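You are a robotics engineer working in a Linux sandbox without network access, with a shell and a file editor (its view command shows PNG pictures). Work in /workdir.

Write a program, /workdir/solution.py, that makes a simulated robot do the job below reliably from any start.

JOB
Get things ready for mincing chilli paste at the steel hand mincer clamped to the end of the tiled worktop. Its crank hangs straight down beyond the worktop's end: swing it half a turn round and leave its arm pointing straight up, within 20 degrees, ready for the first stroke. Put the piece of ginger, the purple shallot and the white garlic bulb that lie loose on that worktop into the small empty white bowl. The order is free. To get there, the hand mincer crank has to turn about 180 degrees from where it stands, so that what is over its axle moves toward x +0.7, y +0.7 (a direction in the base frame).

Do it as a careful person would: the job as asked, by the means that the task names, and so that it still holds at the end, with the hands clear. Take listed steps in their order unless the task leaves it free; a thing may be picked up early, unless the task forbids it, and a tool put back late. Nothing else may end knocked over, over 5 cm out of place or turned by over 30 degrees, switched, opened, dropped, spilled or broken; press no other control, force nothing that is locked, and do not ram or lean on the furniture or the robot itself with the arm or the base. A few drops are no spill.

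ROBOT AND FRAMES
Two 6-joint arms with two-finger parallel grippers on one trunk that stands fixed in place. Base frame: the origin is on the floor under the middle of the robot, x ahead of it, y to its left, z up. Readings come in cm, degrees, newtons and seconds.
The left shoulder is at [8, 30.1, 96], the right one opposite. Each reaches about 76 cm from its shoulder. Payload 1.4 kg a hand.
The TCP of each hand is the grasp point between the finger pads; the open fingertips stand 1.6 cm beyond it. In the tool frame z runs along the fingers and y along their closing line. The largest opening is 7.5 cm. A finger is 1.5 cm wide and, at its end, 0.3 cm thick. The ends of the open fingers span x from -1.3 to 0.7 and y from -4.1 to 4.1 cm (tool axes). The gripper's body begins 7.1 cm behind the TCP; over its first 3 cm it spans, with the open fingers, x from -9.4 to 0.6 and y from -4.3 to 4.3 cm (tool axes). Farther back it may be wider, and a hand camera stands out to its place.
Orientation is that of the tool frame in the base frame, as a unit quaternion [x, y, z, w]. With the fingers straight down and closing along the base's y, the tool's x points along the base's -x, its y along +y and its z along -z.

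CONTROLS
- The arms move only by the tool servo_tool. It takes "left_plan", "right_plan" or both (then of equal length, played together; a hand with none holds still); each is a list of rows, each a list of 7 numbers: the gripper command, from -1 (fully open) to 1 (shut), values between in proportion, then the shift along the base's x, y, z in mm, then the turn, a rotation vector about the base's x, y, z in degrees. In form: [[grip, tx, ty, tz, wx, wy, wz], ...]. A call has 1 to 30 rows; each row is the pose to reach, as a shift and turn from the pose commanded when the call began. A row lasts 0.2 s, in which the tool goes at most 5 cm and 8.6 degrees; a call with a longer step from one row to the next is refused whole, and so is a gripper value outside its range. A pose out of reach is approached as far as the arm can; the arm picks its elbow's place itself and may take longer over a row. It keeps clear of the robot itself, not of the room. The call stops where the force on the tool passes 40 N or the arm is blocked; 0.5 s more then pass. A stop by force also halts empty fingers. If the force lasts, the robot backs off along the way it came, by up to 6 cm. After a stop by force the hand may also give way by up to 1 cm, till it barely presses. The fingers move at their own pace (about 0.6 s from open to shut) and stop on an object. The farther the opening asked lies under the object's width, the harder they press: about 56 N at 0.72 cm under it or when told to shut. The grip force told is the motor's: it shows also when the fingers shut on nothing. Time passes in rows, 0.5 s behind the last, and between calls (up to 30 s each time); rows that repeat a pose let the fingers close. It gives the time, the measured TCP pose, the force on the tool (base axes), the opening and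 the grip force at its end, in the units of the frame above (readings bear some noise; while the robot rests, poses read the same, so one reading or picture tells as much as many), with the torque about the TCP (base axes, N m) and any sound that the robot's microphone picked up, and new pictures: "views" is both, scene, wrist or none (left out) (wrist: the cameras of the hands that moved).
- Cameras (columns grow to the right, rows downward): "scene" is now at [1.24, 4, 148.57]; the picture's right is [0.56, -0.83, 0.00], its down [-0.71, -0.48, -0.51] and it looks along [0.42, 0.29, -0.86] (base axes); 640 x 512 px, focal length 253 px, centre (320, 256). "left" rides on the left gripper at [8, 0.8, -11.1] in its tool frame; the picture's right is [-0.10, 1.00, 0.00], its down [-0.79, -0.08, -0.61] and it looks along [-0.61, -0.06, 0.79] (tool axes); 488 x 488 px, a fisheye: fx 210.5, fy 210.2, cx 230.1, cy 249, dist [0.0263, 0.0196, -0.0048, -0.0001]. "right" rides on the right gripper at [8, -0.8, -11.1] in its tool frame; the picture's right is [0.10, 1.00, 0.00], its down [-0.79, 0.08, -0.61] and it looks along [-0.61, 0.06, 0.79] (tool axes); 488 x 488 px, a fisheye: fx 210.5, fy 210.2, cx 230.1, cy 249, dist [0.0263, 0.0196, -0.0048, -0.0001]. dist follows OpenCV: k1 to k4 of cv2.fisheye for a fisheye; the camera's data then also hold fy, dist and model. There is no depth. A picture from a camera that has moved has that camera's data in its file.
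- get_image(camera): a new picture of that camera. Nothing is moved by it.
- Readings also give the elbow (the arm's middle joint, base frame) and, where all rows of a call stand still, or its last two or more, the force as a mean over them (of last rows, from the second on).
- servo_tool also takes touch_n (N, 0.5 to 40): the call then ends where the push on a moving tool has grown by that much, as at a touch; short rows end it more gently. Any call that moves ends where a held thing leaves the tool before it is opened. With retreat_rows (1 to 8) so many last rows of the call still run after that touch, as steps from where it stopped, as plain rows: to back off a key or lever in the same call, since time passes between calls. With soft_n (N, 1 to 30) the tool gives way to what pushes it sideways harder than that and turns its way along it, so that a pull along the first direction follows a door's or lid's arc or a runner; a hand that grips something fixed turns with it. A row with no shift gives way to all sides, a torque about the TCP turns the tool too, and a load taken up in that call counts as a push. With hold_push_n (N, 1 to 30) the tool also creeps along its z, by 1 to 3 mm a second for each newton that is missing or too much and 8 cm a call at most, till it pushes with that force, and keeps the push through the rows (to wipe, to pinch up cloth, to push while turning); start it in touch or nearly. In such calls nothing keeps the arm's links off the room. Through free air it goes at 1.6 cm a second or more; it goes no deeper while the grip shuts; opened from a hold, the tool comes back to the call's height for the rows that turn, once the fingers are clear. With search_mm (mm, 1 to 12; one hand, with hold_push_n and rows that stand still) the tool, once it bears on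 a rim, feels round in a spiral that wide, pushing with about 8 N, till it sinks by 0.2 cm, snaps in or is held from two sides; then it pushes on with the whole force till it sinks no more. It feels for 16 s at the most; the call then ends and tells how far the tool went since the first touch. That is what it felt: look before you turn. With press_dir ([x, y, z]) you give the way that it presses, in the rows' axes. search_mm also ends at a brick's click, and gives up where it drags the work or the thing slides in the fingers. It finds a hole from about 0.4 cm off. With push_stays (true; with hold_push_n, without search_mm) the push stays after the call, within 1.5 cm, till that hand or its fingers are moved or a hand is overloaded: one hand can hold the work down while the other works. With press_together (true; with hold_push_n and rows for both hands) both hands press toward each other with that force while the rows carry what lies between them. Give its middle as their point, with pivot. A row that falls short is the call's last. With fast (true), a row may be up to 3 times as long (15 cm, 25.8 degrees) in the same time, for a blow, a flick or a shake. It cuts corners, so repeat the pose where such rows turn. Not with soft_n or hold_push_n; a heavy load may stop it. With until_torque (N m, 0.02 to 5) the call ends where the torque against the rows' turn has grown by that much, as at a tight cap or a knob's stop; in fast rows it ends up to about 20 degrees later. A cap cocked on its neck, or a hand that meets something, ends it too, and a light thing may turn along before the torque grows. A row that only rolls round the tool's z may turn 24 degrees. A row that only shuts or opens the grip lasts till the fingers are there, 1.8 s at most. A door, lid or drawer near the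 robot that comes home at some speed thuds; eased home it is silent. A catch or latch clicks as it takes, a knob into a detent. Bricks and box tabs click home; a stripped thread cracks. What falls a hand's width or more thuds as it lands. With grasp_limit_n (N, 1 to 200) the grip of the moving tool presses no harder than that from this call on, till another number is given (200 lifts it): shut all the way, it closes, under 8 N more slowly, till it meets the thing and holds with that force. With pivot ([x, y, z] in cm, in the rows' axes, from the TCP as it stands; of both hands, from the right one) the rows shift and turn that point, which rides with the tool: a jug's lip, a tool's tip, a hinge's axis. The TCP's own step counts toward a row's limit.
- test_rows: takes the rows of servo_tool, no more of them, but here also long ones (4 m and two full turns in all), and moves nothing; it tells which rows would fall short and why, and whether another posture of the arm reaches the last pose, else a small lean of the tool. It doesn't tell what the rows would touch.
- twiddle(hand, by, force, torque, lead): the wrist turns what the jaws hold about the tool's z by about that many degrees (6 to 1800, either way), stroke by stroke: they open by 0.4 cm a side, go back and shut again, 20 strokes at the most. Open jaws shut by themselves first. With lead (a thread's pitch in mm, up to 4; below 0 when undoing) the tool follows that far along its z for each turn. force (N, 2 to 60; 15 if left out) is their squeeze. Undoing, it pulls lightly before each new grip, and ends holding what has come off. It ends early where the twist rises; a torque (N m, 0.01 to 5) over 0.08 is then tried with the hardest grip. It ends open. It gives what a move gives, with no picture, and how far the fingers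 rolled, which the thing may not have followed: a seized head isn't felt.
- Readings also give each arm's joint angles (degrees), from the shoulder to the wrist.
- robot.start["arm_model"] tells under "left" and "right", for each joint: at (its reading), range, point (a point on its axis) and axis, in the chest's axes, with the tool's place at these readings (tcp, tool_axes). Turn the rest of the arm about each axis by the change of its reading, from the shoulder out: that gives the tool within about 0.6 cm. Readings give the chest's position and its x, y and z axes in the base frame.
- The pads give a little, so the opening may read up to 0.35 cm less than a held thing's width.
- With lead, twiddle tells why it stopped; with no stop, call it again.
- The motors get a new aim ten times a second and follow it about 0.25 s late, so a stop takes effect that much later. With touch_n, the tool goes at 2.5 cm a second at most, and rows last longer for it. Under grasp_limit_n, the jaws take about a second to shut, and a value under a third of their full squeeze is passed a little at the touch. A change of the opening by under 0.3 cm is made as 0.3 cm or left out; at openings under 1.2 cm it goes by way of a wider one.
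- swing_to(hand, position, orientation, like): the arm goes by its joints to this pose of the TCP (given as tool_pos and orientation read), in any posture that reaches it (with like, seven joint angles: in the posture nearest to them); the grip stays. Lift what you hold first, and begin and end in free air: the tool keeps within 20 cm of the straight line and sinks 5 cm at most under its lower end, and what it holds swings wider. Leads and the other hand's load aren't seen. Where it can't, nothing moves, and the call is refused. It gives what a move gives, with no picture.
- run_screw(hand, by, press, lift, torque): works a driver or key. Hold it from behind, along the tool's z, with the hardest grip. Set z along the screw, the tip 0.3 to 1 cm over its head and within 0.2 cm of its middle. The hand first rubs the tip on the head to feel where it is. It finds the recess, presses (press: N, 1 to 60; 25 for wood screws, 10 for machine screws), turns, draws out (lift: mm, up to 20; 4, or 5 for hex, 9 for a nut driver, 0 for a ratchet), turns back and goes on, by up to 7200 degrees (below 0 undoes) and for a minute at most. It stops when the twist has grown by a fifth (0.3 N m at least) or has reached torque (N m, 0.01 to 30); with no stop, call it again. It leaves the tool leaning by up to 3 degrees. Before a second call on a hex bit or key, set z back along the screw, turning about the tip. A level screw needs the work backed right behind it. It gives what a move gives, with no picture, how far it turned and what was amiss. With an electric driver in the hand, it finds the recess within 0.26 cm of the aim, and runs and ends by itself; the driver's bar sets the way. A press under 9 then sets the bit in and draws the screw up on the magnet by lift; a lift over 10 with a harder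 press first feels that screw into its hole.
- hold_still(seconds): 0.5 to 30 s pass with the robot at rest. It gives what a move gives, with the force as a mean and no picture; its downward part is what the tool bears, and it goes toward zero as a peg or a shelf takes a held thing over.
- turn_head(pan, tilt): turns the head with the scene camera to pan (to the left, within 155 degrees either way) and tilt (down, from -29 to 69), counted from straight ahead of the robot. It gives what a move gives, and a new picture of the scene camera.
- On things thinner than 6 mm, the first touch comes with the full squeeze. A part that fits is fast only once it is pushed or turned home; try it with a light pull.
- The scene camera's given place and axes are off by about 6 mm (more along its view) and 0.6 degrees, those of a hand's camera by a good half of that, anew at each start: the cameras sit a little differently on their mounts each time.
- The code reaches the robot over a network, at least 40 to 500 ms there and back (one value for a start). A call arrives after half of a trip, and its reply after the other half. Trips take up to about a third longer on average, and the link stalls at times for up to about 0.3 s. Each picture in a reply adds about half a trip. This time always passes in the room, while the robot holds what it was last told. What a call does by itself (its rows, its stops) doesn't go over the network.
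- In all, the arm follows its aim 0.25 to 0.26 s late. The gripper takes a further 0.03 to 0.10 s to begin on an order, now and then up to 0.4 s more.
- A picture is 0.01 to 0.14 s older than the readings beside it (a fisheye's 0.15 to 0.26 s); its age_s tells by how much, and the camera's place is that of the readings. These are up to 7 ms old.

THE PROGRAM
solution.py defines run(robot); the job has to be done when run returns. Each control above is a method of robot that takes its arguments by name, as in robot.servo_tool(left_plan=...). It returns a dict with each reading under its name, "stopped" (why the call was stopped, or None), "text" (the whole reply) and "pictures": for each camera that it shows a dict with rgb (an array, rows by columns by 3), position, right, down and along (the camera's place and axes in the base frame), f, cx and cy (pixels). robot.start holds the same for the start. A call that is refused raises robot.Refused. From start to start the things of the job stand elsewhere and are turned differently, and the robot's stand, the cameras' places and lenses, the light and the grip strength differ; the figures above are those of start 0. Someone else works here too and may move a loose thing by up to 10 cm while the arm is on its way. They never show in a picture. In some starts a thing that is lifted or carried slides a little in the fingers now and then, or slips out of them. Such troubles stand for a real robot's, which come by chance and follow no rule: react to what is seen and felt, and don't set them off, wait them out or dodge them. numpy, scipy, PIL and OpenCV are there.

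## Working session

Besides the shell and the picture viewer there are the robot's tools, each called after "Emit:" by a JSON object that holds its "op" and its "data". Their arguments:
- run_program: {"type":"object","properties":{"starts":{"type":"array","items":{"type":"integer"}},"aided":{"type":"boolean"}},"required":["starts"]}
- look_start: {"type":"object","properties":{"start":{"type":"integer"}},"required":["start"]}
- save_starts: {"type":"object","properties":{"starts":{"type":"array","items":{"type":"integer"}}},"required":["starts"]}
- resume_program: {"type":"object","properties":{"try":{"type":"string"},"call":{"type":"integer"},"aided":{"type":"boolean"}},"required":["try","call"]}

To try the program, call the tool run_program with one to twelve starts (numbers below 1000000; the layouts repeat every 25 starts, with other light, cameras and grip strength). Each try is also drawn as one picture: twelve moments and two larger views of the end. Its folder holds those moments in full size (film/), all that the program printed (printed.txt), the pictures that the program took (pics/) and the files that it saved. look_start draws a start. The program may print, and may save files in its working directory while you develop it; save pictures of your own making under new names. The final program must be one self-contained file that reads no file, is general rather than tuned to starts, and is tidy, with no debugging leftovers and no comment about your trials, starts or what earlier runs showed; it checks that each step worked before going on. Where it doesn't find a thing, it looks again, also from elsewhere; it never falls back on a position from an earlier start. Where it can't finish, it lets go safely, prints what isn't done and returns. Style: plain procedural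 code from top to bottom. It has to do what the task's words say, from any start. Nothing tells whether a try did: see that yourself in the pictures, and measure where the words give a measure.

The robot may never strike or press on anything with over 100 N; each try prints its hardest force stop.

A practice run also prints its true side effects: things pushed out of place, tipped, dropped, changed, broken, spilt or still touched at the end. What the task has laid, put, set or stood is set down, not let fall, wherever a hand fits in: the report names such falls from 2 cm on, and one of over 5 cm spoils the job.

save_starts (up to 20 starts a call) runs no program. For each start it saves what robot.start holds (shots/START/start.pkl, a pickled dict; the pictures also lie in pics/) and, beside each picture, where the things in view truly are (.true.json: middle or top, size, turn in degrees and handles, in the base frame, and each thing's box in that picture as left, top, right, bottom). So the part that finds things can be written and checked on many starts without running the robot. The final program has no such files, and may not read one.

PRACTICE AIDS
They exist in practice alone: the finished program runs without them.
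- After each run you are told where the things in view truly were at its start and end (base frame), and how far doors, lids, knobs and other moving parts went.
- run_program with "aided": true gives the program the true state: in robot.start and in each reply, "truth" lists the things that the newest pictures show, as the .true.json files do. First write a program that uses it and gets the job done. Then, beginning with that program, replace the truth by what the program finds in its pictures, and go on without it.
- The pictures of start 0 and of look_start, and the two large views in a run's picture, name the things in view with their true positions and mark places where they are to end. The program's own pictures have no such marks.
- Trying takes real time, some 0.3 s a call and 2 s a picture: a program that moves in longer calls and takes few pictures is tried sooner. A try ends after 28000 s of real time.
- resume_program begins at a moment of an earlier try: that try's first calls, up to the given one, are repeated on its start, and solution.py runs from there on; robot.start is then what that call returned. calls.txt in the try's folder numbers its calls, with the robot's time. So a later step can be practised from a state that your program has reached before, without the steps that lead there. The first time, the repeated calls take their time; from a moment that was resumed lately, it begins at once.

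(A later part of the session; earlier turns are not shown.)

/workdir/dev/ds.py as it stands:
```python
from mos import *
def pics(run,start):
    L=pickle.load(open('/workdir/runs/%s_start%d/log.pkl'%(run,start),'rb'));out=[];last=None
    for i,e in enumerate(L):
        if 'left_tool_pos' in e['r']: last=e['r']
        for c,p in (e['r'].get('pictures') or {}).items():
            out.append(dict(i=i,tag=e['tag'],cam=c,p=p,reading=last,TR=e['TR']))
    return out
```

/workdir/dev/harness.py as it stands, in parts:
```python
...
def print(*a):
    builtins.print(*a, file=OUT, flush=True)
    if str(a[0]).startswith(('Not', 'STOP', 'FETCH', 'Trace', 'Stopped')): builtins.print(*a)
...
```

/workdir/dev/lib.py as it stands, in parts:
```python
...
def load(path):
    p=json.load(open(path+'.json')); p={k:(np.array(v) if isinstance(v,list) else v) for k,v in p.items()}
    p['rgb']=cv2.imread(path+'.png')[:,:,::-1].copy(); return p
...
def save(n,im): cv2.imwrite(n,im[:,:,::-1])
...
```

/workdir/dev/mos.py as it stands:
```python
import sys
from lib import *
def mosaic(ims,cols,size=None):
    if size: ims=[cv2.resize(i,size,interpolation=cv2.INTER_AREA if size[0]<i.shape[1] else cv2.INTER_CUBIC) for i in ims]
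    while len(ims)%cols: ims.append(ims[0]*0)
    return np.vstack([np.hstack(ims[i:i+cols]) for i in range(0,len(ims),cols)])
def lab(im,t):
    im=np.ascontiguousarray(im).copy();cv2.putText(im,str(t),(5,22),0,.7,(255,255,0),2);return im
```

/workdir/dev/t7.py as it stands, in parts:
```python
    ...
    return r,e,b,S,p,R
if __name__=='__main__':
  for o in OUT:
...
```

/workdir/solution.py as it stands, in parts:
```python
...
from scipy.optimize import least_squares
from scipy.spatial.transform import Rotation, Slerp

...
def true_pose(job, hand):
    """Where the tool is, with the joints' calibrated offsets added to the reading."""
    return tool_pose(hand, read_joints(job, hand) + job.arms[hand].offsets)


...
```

Emit:
{"op": "run_program", "data": {"starts": [1,2,3,4,5,7], "aided": true}}

```text
start 1: the program ran to its end; ended at 265 s after 172 calls; force stops 0; side effects: none; picture: runs/018_start1/film.png
truly, at the start (base frame, cm): hand mincer crank middle [61.9, 49.8, 79.6], turned to 0.0 degrees (shut 0.0, open 360.0); ginger middle [49.4, 15.3, 75.2], turned 72.0 degrees; sauce bowl middle [60.9, 0.6, 76.7], turned 31.0 degrees; shallot middle [52.4, 7.7, 75.4], turned -179.0 degrees; garlic middle [45.2, 3.8, 75.8], turned 37.0 degrees; chilli middle [56.8, 24.9, 74.5], turned 165.0 degrees; chilli middle [57.1, 30.3, 74.4], turned 6.0 degrees; chilli middle [62.0, 34.5, 74.5], turned -109.0 degrees
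truly, at the end (base frame, cm): hand mincer crank middle [61.8, 49.7, 97.3], turned to 179.2 degrees (shut 0.0, open 360.0); ginger middle [62.3, 0.2, 76.7], turned 61.0 degrees; sauce bowl middle [60.6, 1.1, 76.7], turned 41.0 degrees; shallot middle [58.1, -0.4, 76.9], turned 31.0 degrees; garlic middle [58.8, 2.9, 77.3], turned 20.0 degrees; chilli middle [57.1, 30.3, 74.4], turned 6.0 degrees; chilli middle [56.8, 24.9, 74.5], turned 165.0 degrees; chilli middle [62.0, 34.5, 74.5], turned -109.0 degrees
truly, parts that move: hand mincer crank turns from 0 (shut) to 360 (open) degrees: 0 at the start, 0 to 179.2 on the way, 179.2 at the end; dry goods cupboard left door turns from 0 (shut) to 105 (open) degrees: 0 at the start, 0 to 0 on the way, 0 at the end

start 2: the program ran to its end; ended at 280 s after 182 calls; force stops 0; side effects: none; picture: runs/018_start2/film.png
truly, at the start (base frame, cm): hand mincer crank middle [58.4, 53.3, 79.6], turned to 0.0 degrees (shut 0.0, open 360.0); ginger middle [47.0, 16.1, 75.2], turned -159.0 degrees; sauce bowl middle [59.9, -4.5, 76.7], turned 65.0 degrees; shallot middle [40.3, 9.9, 75.4], turned 96.0 degrees; garlic middle [46.2, 1.1, 75.8], turned -27.0 degrees; chilli middle [53.2, 28.5, 74.5], turned 165.0 degrees; chilli middle [53.6, 33.8, 74.4], turned 6.0 degrees; chilli middle [58.5, 38.0, 74.5], turned -109.0 degrees; chilli middle [63.1, 27.2, 75.2], turned -150.0 degrees
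truly, at the end (base frame, cm): hand mincer crank middle [57.9, 52.8, 97.3], turned to 175.3 degrees (shut 0.0, open 360.0); ginger middle [58.5, -5.5, 76.7], turned 157.0 degrees; sauce bowl middle [59.3, -4.7, 76.7], turned 61.0 degrees; shallot middle [55.7, -5.3, 79.0], turned 90.0 degrees; garlic middle [60.5, -2.3, 77.4], turned -98.0 degrees; chilli middle [53.6, 33.8, 74.4], turned 6.0 degrees; chilli middle [53.2, 28.5, 74.5], turned 165.0 degrees; chilli middle [58.5, 38.0, 74.5], turned -109.0 degrees; chilli middle [63.1, 27.2, 75.2], turned -150.0 degrees
truly, parts that move: hand mincer crank turns from 0 (shut) to 360 (open) degrees: 0 at the start, 0 to 175.3 on the way, 175.3 at the end

start 3: the program ran to its end; ended at 220 s after 158 calls; force stops 0; side effects: none; picture: runs/018_start3/film.png
truly, at the start (base frame, cm): hand mincer crank middle [58.4, 53.3, 79.6], turned to 0.0 degrees (shut 0.0, open 360.0); ginger middle [42.4, 12.6, 75.2], turned 55.0 degrees; sauce bowl middle [62.8, 2.8, 76.7], turned 128.0 degrees; shallot middle [37.1, 5.7, 75.4], turned 77.0 degrees; garlic middle [45.0, 3.2, 75.8], turned 81.0 degrees; chilli middle [53.2, 28.5, 74.5], turned 165.0 degrees; chilli middle [53.6, 33.8, 74.4], turned 6.0 degrees; chilli middle [58.5, 38.0, 74.5], turned -109.0 degrees; chilli middle [63.1, 27.2, 75.2], turned -150.0 degrees; chilli middle [65.6, 26.3, 75.3], turned 40.0 degrees; plastic dish middle [65.8, 24.7, 75.0], turned -135.0 degrees; chilli middle [66.4, 23.7, 75.3], turned -131.0 degrees
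truly, at the end (base frame, cm): hand mincer crank middle [58.6, 53.5, 97.3], turned to 181.8 degrees (shut 0.0, open 360.0); ginger middle [63.7, 2.8, 76.7], turned 76.0 degrees; sauce bowl middle [62.0, 3.3, 76.7], turned 132.0 degrees; shallot middle [61.3, 6.3, 76.8], turned 47.0 degrees; garlic middle [59.4, 3.4, 77.3], turned 165.0 degrees; chilli middle [53.6, 33.8, 74.4], turned 6.0 degrees; chilli middle [53.2, 28.5, 74.5], turned 165.0 degrees; chilli middle [58.5, 38.0, 74.5], turned -109.0 degrees; chilli middle [63.1, 27.2, 75.2], turned -150.0 degrees
truly, parts that move: hand mincer crank turns from 0 (shut) to 360 (open) degrees: 0 at the start, 0 to 181.8 on the way, 181.8 at the end; dry goods cupboard left door turns from 0 (shut) to 105 (open) degrees: 0 at the start, 0 to 0 on the way, 0 at the end

start 4: the program ran to its end; ended at 547 s after 302 calls; force stops 0; side effects: none; picture: runs/018_start4/film.png
truly, at the start (base frame, cm): hand mincer crank middle [61.9, 49.8, 79.6], turned to 0.0 degrees (shut 0.0, open 360.0); ginger middle [47.2, 14.9, 75.2], turned -111.0 degrees; sauce bowl middle [57.3, -4.3, 76.7], turned 102.0 degrees; shallot middle [50.8, 9.3, 75.4], turned 115.0 degrees; garlic middle [42.3, 3.3, 75.8], turned 114.0 degrees; chilli middle [56.8, 24.9, 74.5], turned 165.0 degrees; chilli middle [57.1, 30.3, 74.4], turned 6.0 degrees; chilli middle [62.0, 34.5, 74.5], turned -109.0 degrees; chilli middle [66.7, 23.7, 75.2], turned -150.0 degrees
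truly, at the end (base frame, cm): hand mincer crank middle [61.7, 49.6, 97.3], turned to 178.1 degrees (shut 0.0, open 360.0); ginger middle [59.2, -5.7, 76.7], turned -102.0 degrees; sauce bowl middle [57.3, -5.2, 76.7], turned 104.0 degrees; shallot middle [57.4, -2.2, 76.9], turned 92.0 degrees; garlic middle [54.8, -5.0, 77.3], turned -86.0 degrees; chilli middle [57.1, 30.3, 74.4], turned 6.0 degrees; chilli middle [56.8, 24.9, 74.5], turned 165.0 degrees; chilli middle [62.0, 34.5, 74.5], turned -109.0 degrees
truly, parts that move: hand mincer crank turns from 0 (shut) to 360 (open) degrees: 0 at the start, 0 to 178.1 on the way, 178.1 at the end
FETCH FAILED garlic
FETCH FAILED garlic
FETCH FAILED garlic
FETCH FAILED garlic
FETCH FAILED garlic
FETCH FAILED garlic

start 5: the program ran to its end; ended at 311 s after 173 calls; force stops 0; side effects: none; picture: runs/018_start5/film.png
truly, at the start (base frame, cm): hand mincer crank middle [58.4, 53.3, 79.6], turned to 0.0 degrees (shut 0.0, open 360.0); ginger middle [45.0, 20.6, 75.2], turned -80.0 degrees; sauce bowl middle [51.3, 8.3, 76.7], turned -121.0 degrees; shallot middle [38.5, 4.9, 75.4], turned 128.0 degrees; garlic middle [54.0, -3.8, 75.8], turned 137.0 degrees; chilli middle [53.2, 28.5, 74.5], turned 165.0 degrees; chilli middle [53.6, 33.8, 74.4], turned 6.0 degrees; chilli middle [58.5, 38.0, 74.5], turned -109.0 degrees; chilli middle [63.1, 27.2, 75.2], turned -150.0 degrees; chilli middle [65.6, 26.3, 75.3], turned 40.0 degrees; plastic dish middle [65.8, 24.7, 75.0], turned -135.0 degrees; chilli middle [66.4, 23.7, 75.3], turned -131.0 degrees
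truly, at the end (base frame, cm): hand mincer crank middle [58.2, 53.1, 97.3], turned to 177.9 degrees (shut 0.0, open 360.0); ginger middle [50.5, 8.7, 76.7], turned 84.0 degrees; sauce bowl middle [51.2, 8.1, 76.7], turned -123.0 degrees; shallot middle [47.7, 8.1, 78.1], turned -77.0 degrees; garlic middle [53.9, 7.4, 77.5], turned -170.0 degrees; chilli middle [53.6, 33.8, 74.4], turned 6.0 degrees; chilli middle [53.2, 28.5, 74.5], turned 165.0 degrees; chilli middle [58.5, 38.0, 74.5], turned -109.0 degrees; chilli middle [63.1, 27.2, 75.2], turned -150.0 degrees
truly, parts that move: hand mincer crank turns from 0 (shut) to 360 (open) degrees: 0 at the start, 0 to 177.9 on the way, 177.9 at the end

start 7: the program ran to its end; ended at 366 s after 208 calls; force stops 0; side effects: none; picture: runs/018_start7/film.png
truly, at the start (base frame, cm): hand mincer crank middle [61.9, 49.8, 79.6], turned to 0.0 degrees (shut 0.0, open 360.0); ginger middle [51.8, 17.5, 75.2], turned 103.0 degrees; sauce bowl middle [57.7, -9.6, 76.7], turned 39.0 degrees; shallot middle [47.2, -2.4, 75.4], turned 54.0 degrees; garlic middle [49.8, 5.7, 75.8], turned 87.0 degrees; chilli middle [56.8, 24.9, 74.5], turned 165.0 degrees; chilli middle [57.1, 30.3, 74.4], turned 6.0 degrees; chilli middle [62.0, 34.5, 74.5], turned -109.0 degrees
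truly, at the end (base frame, cm): hand mincer crank middle [62.2, 50.1, 97.3], turned to 182.7 degrees (shut 0.0, open 360.0); ginger middle [59.3, -10.6, 76.7], turned -122.0 degrees; sauce bowl middle [57.7, -9.6, 76.7], turned 39.0 degrees; shallot middle [58.8, -6.5, 76.9], turned -9.0 degrees; garlic middle [55.6, -8.8, 77.3], turned 23.0 degrees; chilli middle [57.1, 30.3, 74.4], turned 6.0 degrees; chilli middle [56.8, 24.9, 74.5], turned 165.0 degrees; chilli middle [62.0, 34.5, 74.5], turned -109.0 degrees
truly, parts that move: hand mincer crank turns from 0 (shut) to 360 (open) degrees: 0 at the start, -9.6 to 182.7 on the way, 182.7 at the end; dry goods cupboard left door turns from 0 (shut) to 105 (open) degrees: 0 at the start, 0 to 0 on the way, 0 at the end
STOPPED 159 servo_tool stopped in row 13 (left hand): the arm was blocked (hand on something outside); the commanded pose is now the measured one
```

```bash
cd /workdir; cut -c1-210 runs/018_start4/dbg.txt | grep -v "plan " | head -70; echo; grep -v "plan \|near\|stock\|  bowl" runs/018_start7/dbg.txt | cut -c1-700
```

```text
    stock bowl out 0.8661159 (31, 5.93) True in 0.8661159 (31, 5.93) False
    stock plate out 0.74144024 (28, 9.7) True in 0.74144024 (28, 9.7) False
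    stock ginger out 0.85520846 (0.6, 0.0) True in 0.08559699 None False
    stock garlic out 0.9650417 (48, 1.91) True in 0.34358662 None False
    stock shallot out 0.8877516 (48, 1.17) True in 0.026549391 None False
survey 6.1 ['bowl', 'plate', 'ginger', 'garlic', 'shallot'] []
  near ginger 3.3000000000000003 shift [-0.05 -0.01  0.  ] off [-0.17 -0.06  3.15] landmark [-0.02 -0.11  0.04]
  near ginger 0 shift [ 0.1  -0.01  0.  ] off [-0.13 -0.1  -0.14] landmark [-0.06 -0.15  0.05]
  lifted ginger gap 3.43 in tool [-0.71 -0.84  0.49] believed [-0.47 -0.    0.56] shift [-0.06 -0.03  0.  ]
  release 4.8 fall 0.7 [ 0.   -0.7  -0.94]
   down ginger from bowl [ 0.1 -0.7  4.1]
    bowl ginger 0.73432463 (0.78, 0.0) [ 1.28 -0.04 -2.75]
   after ginger from bowl [ 1.  -0.3  2.8]
  near garlic 4.3 shift [0.19 0.1  0.  ] off [-0.08 -0.02  3.98] landmark [-0.01 -0.04 -0.1 ]
  near garlic 0 shift [ 0.1  -0.06  0.  ] off [0.   0.21 0.18] landmark [-0.06  0.05 -0.11]
  near garlic 0 shift [ 0.13 -0.02  0.  ] off [-0.08  0.07  0.09] landmark [-0.15  0.09 -0.12]
  lifted garlic gap 4.97 in tool [-0.35 -0.02  7.84] believed [-0.25 -0.    0.39] shift [-0.55 -0.37  0.  ]
FETCH FAILED garlic
    stock bowl out 0.6634624 (31, 5.99) True in 0.6634624 (31, 5.99) False
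    stock plate out 0.7421718 (28, 9.72) True in 0.7421718 (28, 9.72) False
    stock ginger out 0.18111058 None False in 0.6768226 (0.71, 0.0) True
    stock garlic out 0.9692847 (48, 1.93) True in 0.5118749 (26, 1.48) False
    stock shallot out 0.8933495 (48, 1.18) True in 0.035383955 None False
survey 139.8 ['bowl', 'plate', 'shallot', 'garlic'] ['ginger']
  near garlic 4.3 shift [-0.03  0.02  0.  ] off [-0.07  0.06  4.13] landmark [ 0.02 -0.01  0.  ]
  near garlic 0 shift [ 0.06 -0.03  0.  ] off [-0.07  0.1   0.05] landmark [-0.03  0.02 -0.01]
  lifted garlic gap 4.55 in tool [-0.62 -0.48  7.71] believed [-0.23  0.    0.35] shift [-0.48  0.11  0.  ]
FETCH FAILED garlic
    stock bowl out 0.6700072 (31, 6.01) True in 0.6700072 (31, 6.01) False
    stock plate out 0.7436414 (28, 9.75) True in 0.7436414 (28, 9.75) False
    stock ginger out 0.18117656 None False in 0.6779397 (0.71, 0.0) True
    stock garlic out 0.9633974 (48, 1.92) True in 0.5213057 (27, 1.44) False
    stock shallot out 0.89675874 (48, 1.19) True in 0.03167319 None False
survey 182.3 ['bowl', 'plate', 'shallot', 'garlic'] ['ginger']
  near garlic 4.3 shift [-0.04  0.02  0.  ] off [ 0.02 -0.09  4.18] landmark [ 0.02 -0.02  0.01]
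  near garlic 0 shift [0.01 0.02 0.  ] off [ 0.05 -0.01  0.05] landmark [ 0.02 -0.03  0.01]
  lifted garlic gap 4.47 in tool [-0.54 -0.59  7.97] believed [-0.39  0.    0.35] shift [-0.45  0.01  0.  ]
FETCH FAILED garlic
    stock bowl out 0.6708895 (31, 5.99) True in 0.6708895 (31, 5.99) False
    stock plate out 0.74242646 (28, 9.76) True in 0.74242646 (28, 9.76) False
    stock ginger out 0.18315549 None False in 0.6774874 (0.71, 0.0) True
    stock garlic out 0.96867466 (48, 1.94) True in 0.52355444 (28, 1.43) False
    stock shallot out 0.89284587 (48, 1.19) True in 0.033118673 None False
survey 224.4 ['bowl', 'plate', 'shallot', 'garlic'] ['ginger']
  near garlic 4.3 shift [ 0.05 -0.09  0.  ] off [-0.1   0.06  4.14] landmark [-0.03  0.05 -0.01]
  near garlic 0 shift [0.02 0.03 0.  ] off [-0.11  0.    0.06] landmark [-0.03  0.02 -0.01]
  lifted garlic gap 4.75 in tool [-0.42 -0.64  7.8 ] believed [-0.27 -0.    0.36] shift [-0.35  0.06  0.  ]
FETCH FAILED garlic
    stock bowl out 0.6697353 (31, 6.01) True in 0.6697353 (31, 6.01) False
    stock plate out 0.7432607 (28, 9.74) True in 0.7432607 (28, 9.74) False
    stock ginger out 0.18468182 None False in 0.6791962 (0.71, 0.0) True
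    stock garlic out 0.9732657 (48, 1.94) True in 0.51479197 (27, 1.43) False
    stock shallot out 0.89527535 (48, 1.18) True in 0.028634693 None False
survey 267.0 ['bowl', 'plate', 'shallot', 'garlic'] ['ginger']
  near garlic 4.3 shift [ 0.01 -0.02  0.  ] off [-0.13 -0.08  3.98] landmark [-0.01  0.01 -0.  ]
  near garlic 0 shift [ 0.04 -0.04  0.  ] off [-0.01 -0.02  0.05] landmark [-0.04  0.04 -0.01]
  lifted garlic gap 4.18 in tool [-0.48 -0.4   8.21] believed [-0.36 -0.    0.35] shift [-0.35  0.06  0.  ]
FETCH FAILED garlic
    stock bowl out 0.67521584 (31, 5.98) True in 0.67521584 (31, 5.98) False
    stock plate out 0.7438362 (28, 9.76) True in 0.7438362 (28, 9.76) False
    stock ginger out 0.18507738 None False in 0.6724786 (0.71, 0.0) True
    stock garlic out 0.9694621 (48, 1.93) True in 0.5311109 (24, 1.43) False
    stock shallot out 0.89650667 (48, 1.19) True in 0.026243988 None False
survey 311.6 ['bowl', 'plate', 'shallot', 'garlic'] ['ginger']
  near garlic 4.3 shift [ 0.02 -0.01  0.  ] off [-0.14 -0.16  4.04] landmark [-0.01  0.    0.  ]
  near garlic 0 shift [ 0.06 -0.    0.  ] off [-0.08 -0.01  0.04] landmark [-0.05  0.01 -0.01]
  lifted garlic gap 3.94 in tool [-0.46 -0.65  8.  ] believed [-0.3  -0.    0.34] shift [-0.34  0.02  0.  ]
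FETCH FAILED garlic
    stock bowl out 0.6724218 (31, 6.0) True in 0.6724218 (31, 6.0) False
    stock plate out 0.7429224 (28, 9.76) True in 0.7429224 (28, 9.76) False

survey 6.8 ['bowl', 'plate', 'ginger', 'garlic', 'shallot'] []
  lifted ginger gap 3.46 in tool [ 0.12 -0.18  0.49] believed [-0.16  0.    0.63] shift [ 1.83 -0.23  0.  ]
  release 9.4 fall 2.4 [ 0.   -0.7   0.13]
   down ginger from bowl [-0.1 -1.   4.9]
   after ginger from bowl [ 0.9 -0.7  2.8]
  lifted garlic gap 4.12 in tool [-0.46  0.32  1.06] believed [ 0.23 -0.    0.79] shift [ 1.86 -0.22  0.  ]
  release 2.0 fall 0.2 [-1.8   0.   -1.42]
   down garlic from bowl [-2.1  0.1  3.9]
   after garlic from bowl [-2.1  0.1  3.3]
  lifted shallot gap 2.64 in tool [-0.48  0.11 -0.04] believed [-0.36  0.    0.41] shift [ 0.69 -0.47  0.  ]
  release 2.8 fall 0.2 [ 0.    1.8  -0.98]
   down shallot from bowl [-0.4  1.4  5.3]
   after shallot from bowl [1.1 3.1 3. ]
survey 248.1 ['plate', 'bowl'] ['ginger', 'garlic', 'shallot']
  grip 13 False (0.89, 0.12) [ 0.26 -2.14  0.  ]
  grip 13 False (0.6, 0.18) [-1.57 -2.14 -0.2 ]
STOPPED 159 servo_tool stopped in row 13 (left hand): the arm was blocked (hand on something outside); the commanded pose is now the measured one
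crank 0 seen -3 true -3.9
  grip 13 False (0.56, 0.18) [ 0.13 -2.14 -0.08]
  grip 13 True (0.7, 0.0) [-0.14 -1.53 -0.06]
  grip 7 True (0.68, 0.0) [ 0.26 -1.51 -0.21]
crank 182.4 seen 187 true 182.7 1(0):2.0/0.2 6(5):3.9/0.3 11(10):5.9/0.3 16(15):7.9/0.3 22(21):9.9/0.3 27(26):11.9/0.2 34(32):13.8/0.2 40(39):14.0/0.3 47(45):14.0/0.2 52(51):13.0/0.2 57(56):11.6/0.1 63(62):10.6/0.1 73(72):9.7/0.5 92(91):8.7/1.3 112(110):7.0/1.6 128(127):5.8/1.6 142(141):4.8/1.5 152(151):4.1/1.6 160(160):3.8/1.6 169(168):3.7/1.6 178(177):3.4/1.6 182(181):2.9/1.7
```

```bash
cd /workdir; for s in 1 2 3 5; do echo $s; grep "lifted\|release\|down\|after" runs/018_start$s/dbg.txt | cut -c1-150; done
```

```text
1
  lifted ginger gap 3.47 in tool [-0.56 -0.22  0.47] believed [-0.4  -0.    0.48] shift [1.33 0.29 0.  ]
  release 7.1 fall 1.5 [ 0.35 -0.61 -0.9 ]
   down ginger from bowl [ 0.3 -0.8  4. ]
   after ginger from bowl [ 1.2 -1.1  2.8]
  lifted garlic gap 3.98 in tool [-0.88  0.67  0.06] believed [-0.2   0.    0.24] shift [ 1.39 -0.83  0.  ]
  release 3.6 fall 0.2 [ 0.    1.2  -0.63]
   down garlic from bowl [0.4 0.9 5.7]
   after garlic from bowl [-1.6  1.9  3.4]
  lifted shallot gap 2.75 in tool [-0.09 -0.35  0.37] believed [-0.27  0.    0.5 ] shift [ 1.61 -0.33  0.  ]
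  release 3.6 fall 0.5 [-0.6  -1.04 -0.84]
   down shallot from bowl [-0.3 -1.1  5.3]
   after shallot from bowl [-2.5 -1.5  3. ]
2
  lifted ginger gap 3.43 in tool [1.02 0.46 0.25] believed [-0.03 -0.    1.03] shift [-0.01 -0.29  0.  ]
  release 0.0 fall 0.2 [ 0.    0.   -2.83]
   down ginger from bowl [-0.8  0.1  2.9]
   after ginger from bowl [-0.8  0.   2.9]
  lifted garlic gap 4.08 in tool [-0.9   0.02  0.3 ] believed [-0.21 -0.    0.35] shift [-0.47 -0.19  0.  ]
  release 3.5 fall 0.2 [ 0.9   1.56 -0.55]
   down garlic from bowl [0.8 1.9 5.4]
   after garlic from bowl [1.2 2.3 3.5]
  lifted shallot gap 2.43 in tool [-0.92 -0.24  0.12] believed [-0.28  0.    0.51] shift [-0.6  -0.59  0.  ]
  release 3.6 fall 0.2 [-2.4   0.   -0.42]
   down shallot from bowl [-2.5 -0.4  5.7]
   after shallot from bowl [-3.6 -0.6  5.1]
3
  lifted ginger gap 3.46 in tool [-0.57 -0.41  0.51] believed [-0.35 -0.    0.72] shift [1.05 0.28 0.  ]
  release 6.5 fall 1.5 [ 0.35 -0.61 -0.58]
   down ginger from bowl [ 0.3 -0.5  4.6]
   after ginger from bowl [ 1.1 -0.2  2.8]
  lifted garlic gap 3.82 in tool [-1.04 -0.85  0.23] believed [-0.4  -0.    0.32] shift [1.53 0.28 0.  ]
  release 4.0 fall 0.2 [-1.04 -0.6  -0.4 ]
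   down garlic from bowl [ 0.  -0.5  6.2]
   after garlic from bowl [-2.6  0.   3.4]
  lifted shallot gap 2.65 in tool [-1.33 -0.16  0.32] believed [-0.36 -0.    0.67] shift [1.24 0.08 0.  ]
  release 3.6 fall 0.2 [ 0.6   1.04 -0.56]
   down shallot from bowl [1.5 0.9 6.1]
   after shallot from bowl [-0.7  3.   2.9]
5
  lifted ginger gap 3.44 in tool [ 0.21 -0.02  0.47] believed [-0.41 -0.    0.72] shift [-0.35 -0.06  0.  ]
  release 0.2 fall 0.2 [ 0.    0.   -2.68]
   down ginger from bowl [-0.1  0.5  3.1]
   after ginger from bowl [0.  0.4 2.8]
  lifted garlic gap 4.1 in tool [-0.07 -0.4   0.41] believed [-0.18 -0.    0.77] shift [0.66 1.01 0.  ]
  release 3.5 fall 0.2 [ 2.4   0.   -0.66]
   down garlic from bowl [2.3 0.2 5.5]
   after garlic from bowl [ 2.7 -0.6  3.8]
  lifted shallot gap 2.75 in tool [-0.15  0.09  0.43] believed [-0.16 -0.    0.57] shift [0.77 0.43 0.  ]
  release 2.7 fall 0.2 [-2.4   0.   -0.96]
   down shallot from bowl [-2.2  0.1  5.3]
   after shallot from bowl [-3.5  0.   4.2]
```

```bash
cd /workdir/dev; cat > lg.py <<'E'
from ds import *
np.set_printoptions(suppress=True,linewidth=200,precision=2)
run,s,h,a,b=sys.argv[1],int(sys.argv[2]),sys.argv[3],int(sys.argv[4]),int(sys.argv[5])
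L=pickle.load(open('/workdir/runs/%s_start%d/log.pkl'%(run,s),'rb'))
for i in range(a,min(b,len(L))):
    e=L[i];r=e['r'];kw={k:(('%dr g%.2f'%(len(v),v[-1][0])) if 'plan' in k else v) for k,v in e['kw'].items() if k!='views'}
    if h+'_tool_pos' in r: print(i,r['clock'],*kw.values(),r[h+'_tool_pos'],'F',r[h+'_contact_force'],'gap',r[h+'_finger_gap'],r[h+'_grasp_force'],r['stopped'] or '')
    else: print(i,e['call'],*kw.values())
E
python3 - <<'E'
import pickle
L=pickle.load(open('/workdir/runs/018_start4/log.pkl','rb'))
print([i for i,e in enumerate(L) if 'grasp_limit_n' in e['kw']])
E
python3 lg.py 018 7 left 148 176
```

```text
[26, 78, 98, 118, 138, 158, 178, 198, 234, 273]
148 259.5 1r g-1.00 [46.39, 46.83, 106.17] F [3.6, 1.2, 2.4] gap 7.46 0.1 
149 get_image left
150 264.6 16r g-1.00 [61.5, 53.66, 85.92] F [0.5, 1.0, 2.0] gap 7.46 0.1 
151 265.7 1r g-1.00 [61.45, 53.65, 85.9] F [0.5, 0.0, 1.9] gap 7.46 0.1 
152 266.9 1r g-1.00 [61.45, 53.66, 85.89] F [0.7, -0.8, 2.3] gap 7.46 0.0 
153 get_image left
154 270.0 6r g-1.00 [62.02, 54.37, 81.24] F [-4.1, -1.9, 7.3] gap 7.42 0.1 
155 271.1 1r g-1.00 [62.03, 54.37, 81.25] F [-3.5, -1.5, 6.2] gap 7.42 0.0 
156 get_image left
157 273.9 4r g-1.00 [62.03, 54.37, 81.25] F [-3.6, -0.9, 6.4] gap 7.42 0.1 
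158 275.6 6r g-1.00 [61.3, 54.89, 81.32] F [2.4, -1.0, -1.5] gap 7.46 0.1 
159 279.0 16r g-1.00 [60.52, 48.0, 81.41] F [-9.4, -2.7, 2.7] gap 7.46 0.1 stopped in row 13 (left hand): the arm was blocked (hand on something outside); the commanded pose is now the measured one
160 280.4 35 50 [60.62, 48.21, 81.34] F [-5.2, -1.1, 1.8] gap 7.46 0.0 
161 284.8 14r g-1.00 [41.84, 36.8, 105.32] F [0.6, 1.5, -0.6] gap 7.46 0.0 
162 285.9 1r g-1.00 [41.85, 36.81, 105.33] F [0.3, 0.7, -1.1] gap 7.46 0.0 
163 get_image left
164 290.9 15r g-1.00 [57.32, 43.22, 85.62] F [1.1, -0.4, 2.3] gap 7.46 0.0 
165 292.0 1r g-1.00 [57.32, 43.21, 85.63] F [0.1, -0.7, 2.2] gap 7.46 0.1 
166 293.1 1r g-1.00 [57.32, 43.22, 85.62] F [0.9, -0.6, 1.6] gap 7.46 0.0 
167 get_image left
168 296.2 6r g-1.00 [56.84, 43.19, 77.5] F [-1.4, -0.6, 3.7] gap 7.46 0.0 
169 297.3 1r g-1.00 [56.84, 43.19, 77.5] F [-1.2, -0.4, 2.1] gap 7.46 0.0 
170 get_image left
171 300.0 4r g-1.00 [60.36, 47.77, 77.97] F [-3.9, -1.9, 3.6] gap 7.46 0.0 
172 301.1 1r g-1.00 [60.37, 47.78, 77.98] F [-3.2, -1.1, 3.1] gap 7.46 0.1 
173 get_image left
174 304.2 6r g-1.00 [65.03, 52.65, 75.55] F [-6.6, -2.0, 5.0] gap 7.46 0.1 
175 305.5 2r g-1.00 [64.1, 53.01, 74.5] F [2.5, 0.2, 0.0] gap 7.46 0.1 
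```

```bash
cd /workdir/dev; python3 lg.py 018 4 right 70 84; python3 lg.py 018 4 right 96 104; cat > replay.py <<'E'
"""Replays a logged run through the run's (or the current) code. usage: replay(run,start,patch,current)"""
import pickle,os,sys,numpy as np
class End(BaseException): pass
class Fake:
    Refused=type('Refused',(Exception,),{})
    def __init__(s,L): s.L=L;s.i=0;s.start=L[0]['r']
    def __getattr__(s,name):
        def g(**kw):
            s.i+=1
            if s.i>=len(s.L) or s.L[s.i]['call']!=name: print('replay ends at',s.i,name);raise End
            return s.L[s.i]['r']
        return g
def replay(run,start,patch=None,current=False):
    d='/workdir/runs/%s_start%d/'%(run,start);L=pickle.load(open(d+'log.pkl','rb'))
    os.makedirs('/tmp/rp',exist_ok=True);os.chdir('/tmp/rp')
    G={'__name__':'sol'};exec(open('/workdir/solution.py' if current else d+'solution.py').read(),G)
    F=Fake(L);G['FAKE']=F
    if patch: patch(G)
    try: G['_run'](G['Spy'](F))
    except End: pass
    return G
E
cat > r1.py <<'E'
from replay import *
def patch(G):
    c=G['calibrate']
    def cal(job):
        c(job);v=job.views[-1];G['JOB']=job
        print(G['FAKE'].i,v.camera,list(v.sights),job.errors[v.camera].round(1),'rms %.1f'%(2*np.sqrt((job.cost**2).mean())), (G['Rotation'].from_matrix(v.room_turn.as_matrix())*v.turn.inv()).as_rotvec(degrees=True).round(1))
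    G['calibrate']=cal
replay(sys.argv[1],int(sys.argv[2]),patch)
E
python3 r1.py 018 7
```

```text
70 get_image right
71 110.3 2r g-1.00 [42.52, 3.16, 75.65] F [-2.0, -2.9, 0.6] gap 7.5 0.0 
72 111.4 2r g-1.00 [42.51, 3.09, 75.56] F [-6.5, -5.6, 1.4] gap 7.5 0.1 
73 112.6 2r g-1.00 [42.54, 3.1, 75.55] F [-5.2, -5.5, 1.6] gap 7.5 0.1 
74 113.7 2r g-1.00 [42.59, 3.09, 75.54] F [-4.4, -4.5, 1.6] gap 7.5 0.1 
75 114.8 2r g-1.00 [42.61, 3.09, 75.54] F [1.1, 3.3, 2.6] gap 7.48 0.2 
76 115.7 1r g-1.00 [42.6, 3.09, 75.54] F [2.7, 1.9, 1.3] gap 7.48 0.2 
77 get_image right
78 122.8 4r g1.00 20 [42.59, 3.07, 75.53] F [-3.4, -3.4, 2.4] gap 7.33 16.7 
79 124.9 7r g1.00 [42.52, 2.89, 83.2] F [5.5, 6.3, -2.5] gap 4.97 0.1 
80 get_image right
81 131.2 21r g1.00 [56.64, -4.8, 87.8] F [-12.0, -7.2, -1.1] gap 0.0 17.4 
82 133.3 4r g0.60 [56.68, -4.76, 87.94] F [3.0, 2.3, 1.1] gap 1.5 0.0 
83 134.3 1r g0.60 [56.6, -4.69, 88.41] F [-5.9, -4.2, -2.8] gap 1.5 0.1 
96 158.3 1r g-1.00 [42.58, 3.08, 75.53] F [-0.1, 0.5, 2.2] gap 7.5 0.0 
97 get_image right
98 165.4 4r g1.00 20 [42.57, 3.01, 75.5] F [-7.6, -6.5, 2.3] gap 7.22 16.8 
99 167.5 7r g1.00 [42.4, 2.83, 83.11] F [5.3, 5.6, -1.4] gap 4.55 0.1 
100 get_image right
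101 174.3 24r g1.00 [56.67, -4.61, 87.42] F [3.3, 1.9, -0.1] gap 0.0 45.7 
102 176.0 4r g0.60 [56.75, -4.66, 87.42] F [-0.8, -0.1, -0.7] gap 1.5 0.0 
103 177.0 1r g0.60 [56.66, -4.53, 87.9] F [-8.3, -2.7, -1.4] gap 1.5 0.1 
3 scene [] [ 0.   0.1 -0.2  0.   0.   0.   0.   0.   0.   0.   0.   0. ] rms 0.1 [-0. -0.  0.]
13 left [] [ 0.1 -0.1 -0.1 -0.1 -0.   0.2  0.5 -0.9 -1.2 -1.6  0.  -0.6] rms 0.2 [ 0.   0.  -0.1]
13 left [0, 1, 3, 4] [-0.1 -0.  -0.1 -0.1 -0.   0.2  0.1 -1.2  0.7 -3.1 -0.1 -0.8] rms 0.4 [-0.  -0.1 -0.1]
13 left [0, 1, 3, 4] [-0.  -0.1 -0.1 -0.1 -0.   0.2  0.1 -1.2  0.7 -3.1 -0.1 -0.9] rms 0.4 [-0.  -0.1 -0.1]
16 left [1, 2, 3] [ 0.1 -0.  -0.1 -0.1 -0.   0.2  0.2 -0.3 -0.4 -3.  -0.2 -0.8] rms 0.5 [ 0.6 -0.3  0.1]
22 left [1, 2, 3] [ 0.1 -0.  -0.1 -0.1 -0.   0.3  0.4  0.1 -0.7 -3.1 -0.1 -0.8] rms 0.5 [0.  0.1 0.4]
26 left [2] [ 0.1 -0.  -0.1 -0.1 -0.   0.3  0.3  0.1 -0.6 -3.2 -0.2 -0.9] rms 0.6 [ 0.9 -0.7  0.2]
32 left [0, 3, 4] [ 0.1 -0.  -0.1 -0.1 -0.   0.3  0.3  0.3 -0.7 -3.2 -0.2 -0.8] rms 0.6 [ 0.2 -0.  -0.1]
46 left [0, 3, 4] [ 0.  -0.  -0.1 -0.1 -0.   0.2  0.2  0.4 -0.8 -3.3 -0.3 -0.9] rms 0.6 [ 0.3 -0.  -0.3]
58 right [] [-0.1 -0.  -0.1 -0.1  0.3  0.3 -0.3 -0.1 -0.1 -0.2 -0.9 -1.4] rms 0.6 [-0.  -0.1  0.1]
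58 right [0, 1, 3, 4] [ 0.3 -0.  -0.1 -0.1  0.4 -0.1 -1.7  2.7 -3.8  0.4 -1.4 -2.6] rms 0.6 [-0.1  0.1  0. ]
58 right [0, 1, 3, 4] [ 0.3 -0.  -0.1 -0.1  0.4 -0.1 -1.7  2.7 -3.8  0.4 -1.4 -2.6] rms 0.6 [-0.1  0.1  0. ]
61 right [1, 3, 4] [ 0.4 -0.  -0.1 -0.1  0.4  0.1 -2.   1.6 -2.5  0.3 -1.5 -2.8] rms 0.6 [-0.1  0.  -0.2]
66 right [3, 4] [ 0.4 -0.  -0.1 -0.1  0.4  0.  -2.1  1.6 -2.6  0.4 -1.6 -2.9] rms 0.6 [-0.1 -0.  -0.1]
73 right [3, 4] [ 0.4 -0.  -0.1 -0.1  0.4  0.  -2.1  1.7 -2.7  0.5 -1.6 -2.9] rms 0.6 [-0.2  0.2 -0.1]
80 right [3, 4] [ 0.4 -0.1 -0.1 -0.1  0.4  0.  -2.1  1.8 -2.8  0.5 -1.6 -2.9] rms 0.6 [-0.2  0.2 -0.2]
90 right [0, 1] [ 0.4  0.1 -0.  -0.1  0.4  0.  -2.   1.4 -1.9 -0.1 -1.5 -2.8] rms 0.7 [ 0.1 -0.6  0.3]
93 right [0, 1, 4] [ 0.2  0.2 -0.1 -0.1  0.4 -0.1 -1.8  0.8 -0.7 -0.8 -1.4 -2.5] rms 0.8 [-0.  -0.3  0.3]
107 right [0, 1, 4] [ 0.2  0.2 -0.1 -0.1  0.4 -0.1 -1.6  0.5  0.1 -1.3 -1.3 -2.2] rms 0.8 [-0.1 -0.2  0.4]
111 right [0, 1, 4] [ 0.2  0.3 -0.1 -0.   0.4 -0.1 -1.6  0.5  0.1 -1.2 -1.3 -2.1] rms 0.8 [-0.1 -0.  -0.2]
116 right [0, 4] [ 0.1  0.3 -0.1 -0.   0.4 -0.1 -1.6  0.4  0.1 -1.1 -1.2 -2.1] rms 0.8 [-0.2  0.1 -0.2]
123 right [0, 4] [ 0.1  0.3 -0.1 -0.   0.4 -0.2 -1.6  0.4  0.1 -1.1 -1.2 -2.1] rms 0.8 [-0.1  0.4 -0.2]
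129 right [0, 1] [ 0.1  0.3 -0.1 -0.   0.4 -0.1 -1.5  0.1  0.6 -1.3 -1.2 -2. ] rms 0.9 [-0.3  0.3  0.2]
140 right [0, 1] [ 0.1  0.3 -0.1 -0.   0.4 -0.1 -1.5 -0.   0.9 -1.4 -1.2 -1.9] rms 0.9 [-0.2 -0.1 -0.2]
143 scene [] [ 0.1  0.3 -0.3  0.5 -0.3  0.1 -0.  -0.  -0.  -0.   0.   0. ] rms 0.9 [-0.   0.1  0.1]
144 scene [] [ 0.1  0.3 -0.2  0.6 -0.4  0.2 -0.   0.  -0.  -0.   0.   0. ] rms 0.9 [0.1 0.1 0. ]
146 scene [] [ 0.1  0.3 -0.2  0.6 -0.4  0.2  0.  -0.   0.  -0.   0.  -0. ] rms 0.9 [-0.   0.2  0. ]
149 left [] [-0.5  0.   0.  -0.1 -0.1  0.4 -1.6 -0.7  1.4 -3.9 -0.8 -2.3] rms 0.8 [-0.4 -0.1  0.1]
153 left [] [-0.5 -0.  -0.  -0.1 -0.1  0.4 -1.6 -0.7  1.4 -4.  -0.8 -2.2] rms 0.8 [ 0.6 -0.2  0.1]
156 left [] [-0.4 -0.1 -0.  -0.1 -0.1  0.3 -1.5 -0.7  1.5 -4.  -0.8 -2.2] rms 0.8 [ 0.9 -0.2  0.1]
STOPPED 159 servo_tool stopped in row 13 (left hand): the arm was blocked (hand on something outside); the commanded pose is now the measured one
160 scene [] [ 0.   0.3 -0.2  0.9 -0.6  0.2 -0.  -0.  -0.   0.  -0.   0. ] rms 0.8 [-0.   0.1  0. ]
163 left [] [-0.4 -0.1 -0.1 -0.1 -0.1  0.3 -1.5 -0.8  1.5 -4.  -0.8 -2.2] rms 0.8 [-0.5 -0.1  0.3]
167 left [] [-0.4 -0.1 -0.1 -0.1 -0.1  0.3 -1.5 -0.7  1.5 -4.  -0.8 -2.2] rms 0.8 [ 0.2  0.2 -0.1]
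170 left [] [-0.4 -0.1 -0.1 -0.1 -0.1  0.3 -1.5 -0.7  1.5 -4.1 -0.8 -2.1] rms 0.8 [ 0.6 -0.2 -0.1]
173 left [] [-0.4 -0.1 -0.1 -0.1 -0.1  0.3 -1.4 -0.7  1.5 -4.1 -0.8 -2. ] rms 0.8 [ 0.3  0.1 -0.1]
207 scene [] [ 0.   0.2 -0.2  0.8 -0.6  0.2 -0.  -0.   0.   0.  -0.   0. ] rms 0.8 [-0.   0.1  0. ]
```

```bash
cd /workdir/dev; python3 lg.py 018 7 left 140 149;  python3 lg.py 018 7 right 144 146; grep -n "" ../runs/018_start7/calls.txt | sed -n 1,3p | cut -c1-300; python3 -c "
from ds import *
D=pics('018',4)
ims=[lab(d['p']['rgb'],d['i']) for d in D if d['i'] in (70,77,80,97,100,197,200)]
for d in D:
  if d['i'] in (77,97,197): print(d['reading']['right_orientation'],d['reading']['right_joint angles'],Rot.from_quat(d['reading']['right_orientation']).as_matrix().round(2)[2], d['TR']['garlic'])
save('/tmp/a.png',mosaic(ims[:6],3))
"; grep "plan garlic" ../runs/018_start4/dbg.txt | head -4; python3 lg.py 018 4 right 196 200
```

```text
140 get_image right
141 get_image right
142 243.8 17r g-1.00 [26.49, 36.56, 99.02] F [0.8, -0.1, 0.6] gap 7.46 0.0 
143 245.2 10 54 [26.49, 36.55, 99.02] F [1.1, 0.3, 0.6] gap 7.46 0.1 
144 248.1 -5 58 [26.49, 36.55, 99.03] F [0.4, 1.0, 0.3] gap 7.46 0.1 
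145 251.7 14r g-1.00 [31.28, 11.99, 100.51] F [-3.8, 2.6, -2.0] gap 7.46 0.0 
146 253.6 35 50 [31.28, 11.98, 100.52] F [-3.5, 2.6, -2.9] gap 7.46 0.0 
147 258.4 15r g-1.00 [46.41, 46.76, 106.2] F [7.7, 2.2, 4.9] gap 7.46 0.1 
148 259.5 1r g-1.00 [46.39, 46.83, 106.17] F [3.6, 1.2, 2.4] gap 7.46 0.1 
144 248.1 -5 58 [26.07, -34.48, 99.34] F [3.1, 0.4, 1.2] gap 7.49 0.1 
145 251.7 14r g-1.00 [26.05, -34.48, 99.33] F [2.9, 0.4, 0.8] gap 7.49 0.1 
1:1 1.8 s servo_tool
2:2 5.2 s servo_tool
3:3 6.8 s turn_head
[0.919, -0.394, -0.008, -0.005] [46.8, 62.9, 0.0, 60.2, 56.6, 88.9, -86.8] [-0.02 -0.   -1.  ] {'name': 'garlic', 'centre': [42.3, 3.3, 75.8], 'size': [4.3, 4.3, 3.7], 'yaw': 114.0, 'tilt': 0, 'foot_top_z': [73.9, 77.6]}
[0.918, -0.396, -0.007, -0.01] [46.8, 62.3, 0.0, 61.4, 55.5, 88.8, -86.5] [-0.02 -0.01 -1.  ] {'name': 'garlic', 'centre': [42.3, 3.3, 75.8], 'size': [4.3, 4.3, 3.7], 'yaw': 114.0, 'tilt': 0, 'foot_top_z': [73.9, 77.6]}
[0.919, -0.395, -0.009, -0.005] [46.8, 62.9, 0.0, 60.2, 56.8, 88.8, -86.7] [-0.02 -0.   -1.  ] {'name': 'garlic', 'centre': [42.3, 3.3, 75.8], 'size': [4.3, 4.3, 3.7], 'yaw': 113.0, 'tilt': 0, 'foot_top_z': [73.9, 77.6]}
  plan garlic left 0.0 3.8 room 3.1 depth 0.30 fall 0.2 [-33.  54.  77.  49.   0. -69.] [-33.  64.  56.  25.   1. -29.]
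  plan garlic right 0.0 3.0 room 3.7 depth 0.30 fall 0.2 [ 47.  63.  60.  57.   0. -73.] [29. 60. 60. 36. 15. 49.]
  plan garlic left 0.0 3.5 room 2.9 depth 0.30 fall 0.3 [-32.  55.  75.  50.   0. -68.] [-33.  63.  57.  24.   1. -29.]
  plan garlic right 0.0 2.8 room 3.4 depth 0.30 fall 0.2 [ 47.  62.  61.  57.   0. -85.] [29. 61. 58. 36. 15. 49.]
196 374.5 1r g-1.00 [42.57, 3.04, 75.58] F [-3.3, -2.9, 2.4] gap 7.48 0.1 
197 get_image right
198 379.9 4r g1.00 20 [42.59, 3.03, 75.6] F [-3.4, -3.3, 2.2] gap 3.85 16.9 
199 382.1 7r g1.00 [42.36, 2.7, 83.1] F [-5.1, -5.4, -1.7] gap 3.85 16.7 
```

View /tmp/a.png

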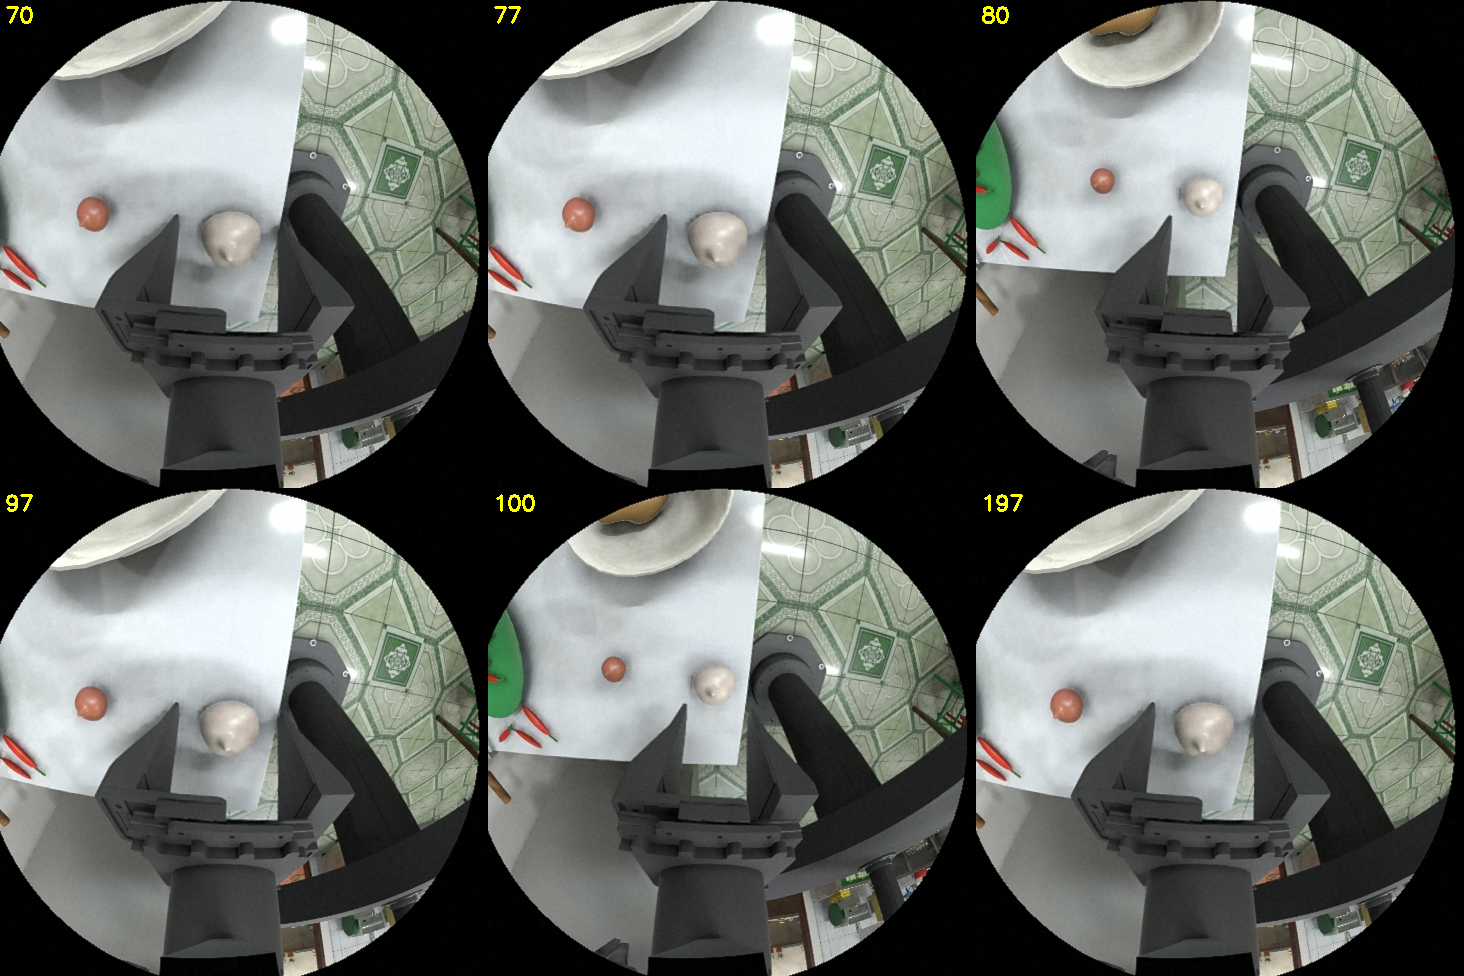

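```bash
cd /workdir; sed -n 142,147p runs/018_start7/calls.txt; python3 - <<'E'
import pickle
L=pickle.load(open('/workdir/runs/018_start7/log.pkl','rb'))
print(L[144]['r']['left_joint angles'],L[145]['r']['left_joint angles'],L[145]['r'].keys())
open('solution.py','w').write('''
def run(robot):
    kw=%r
    print(robot.test_rows(left_plan=kw['left_plan'])['text'][:700])
    print(robot.servo_tool(**kw)['text'][:1200])
'''%L[145]['kw'])
import numpy as np
print(np.array(L[145]['kw']['left_plan']).round(1))
E
```

```text
142 243.8 s servo_tool
143 245.2 s turn_head
144 248.1 s turn_head
145 251.7 s servo_tool
146 253.6 s turn_head
147 258.4 s servo_tool
[-17.2, 0.3, 0.0, 102.7, 80.5, 89.9, -3.0] [34.5, 21.3, 0.0, 74.0, 87.4, 89.5, 4.9] dict_keys(['stopped', 'clock', 'left_tool_pos', 'left_orientation', 'left_contact_force', 'left_torque', 'left_finger_gap', 'left_grasp_force', 'left_joint angles', 'left_elbow', 'left hand out of reach, approached as far as the arm can', 'right_tool_pos', 'right_orientation', 'right_contact_force', 'right_torque', 'right_finger_gap', 'right_grasp_force', 'right_joint angles', 'right_elbow', "left joints allow a turn about the tool's z of", 'chest position', 'chest axes', 'head pan, tilt', 'truth', 'pictures'])
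[[-1.000e+00  1.760e+01 -2.040e+01  3.800e+00  0.000e+00 -0.000e+00
  -5.100e+00]
 [-1.000e+00  3.260e+01 -4.290e+01  6.900e+00  0.000e+00 -0.000e+00
  -1.000e+01]
 [-1.000e+00  4.460e+01 -6.730e+01  9.500e+00  1.000e-01 -1.000e-01
  -1.480e+01]
 [-1.000e+00  5.370e+01 -9.290e+01  1.150e+01  1.000e-01 -1.000e-01
  -1.940e+01]
 [-1.000e+00  5.980e+01 -1.193e+02  1.300e+01  1.000e-01 -1.000e-01
  -2.390e+01]
 [-1.000e+00  6.300e+01 -1.464e+02  1.410e+01  1.000e-01 -1.000e-01
  -2.820e+01]
 [-1.000e+00  6.330e+01 -1.736e+02  1.470e+01  1.000e-01 -1.000e-01
  -3.250e+01]
 [-1.000e+00  6.070e+01 -2.008e+02  1.500e+01  1.000e-01 -2.000e-01
  -3.660e+01]
 [-1.000e+00  5.550e+01 -2.275e+02  1.490e+01  1.000e-01 -2.000e-01
  -4.070e+01]
 [-1.000e+00  4.760e+01 -2.537e+02  1.450e+01  1.000e-01 -2.000e-01
  -4.460e+01]
 [-1.000e+00  3.730e+01 -2.789e+02  1.380e+01  1.000e-01 -2.000e-01
  -4.850e+01]
 [-1.000e+00  2.470e+01 -3.030e+02  1.290e+01  1.000e-01 -3.000e-01
  -5.230e+01]
 [-1.000e+00  1.000e+01 -3.259e+02  1.170e+01  1.000e-01 -3.000e-01
  -5.600e+01]
 [-1.000e+00 -6.700e+00 -3.474e+02  1.020e+01  1.000e-01 -3.000e-01
  -5.970e+01]]
```

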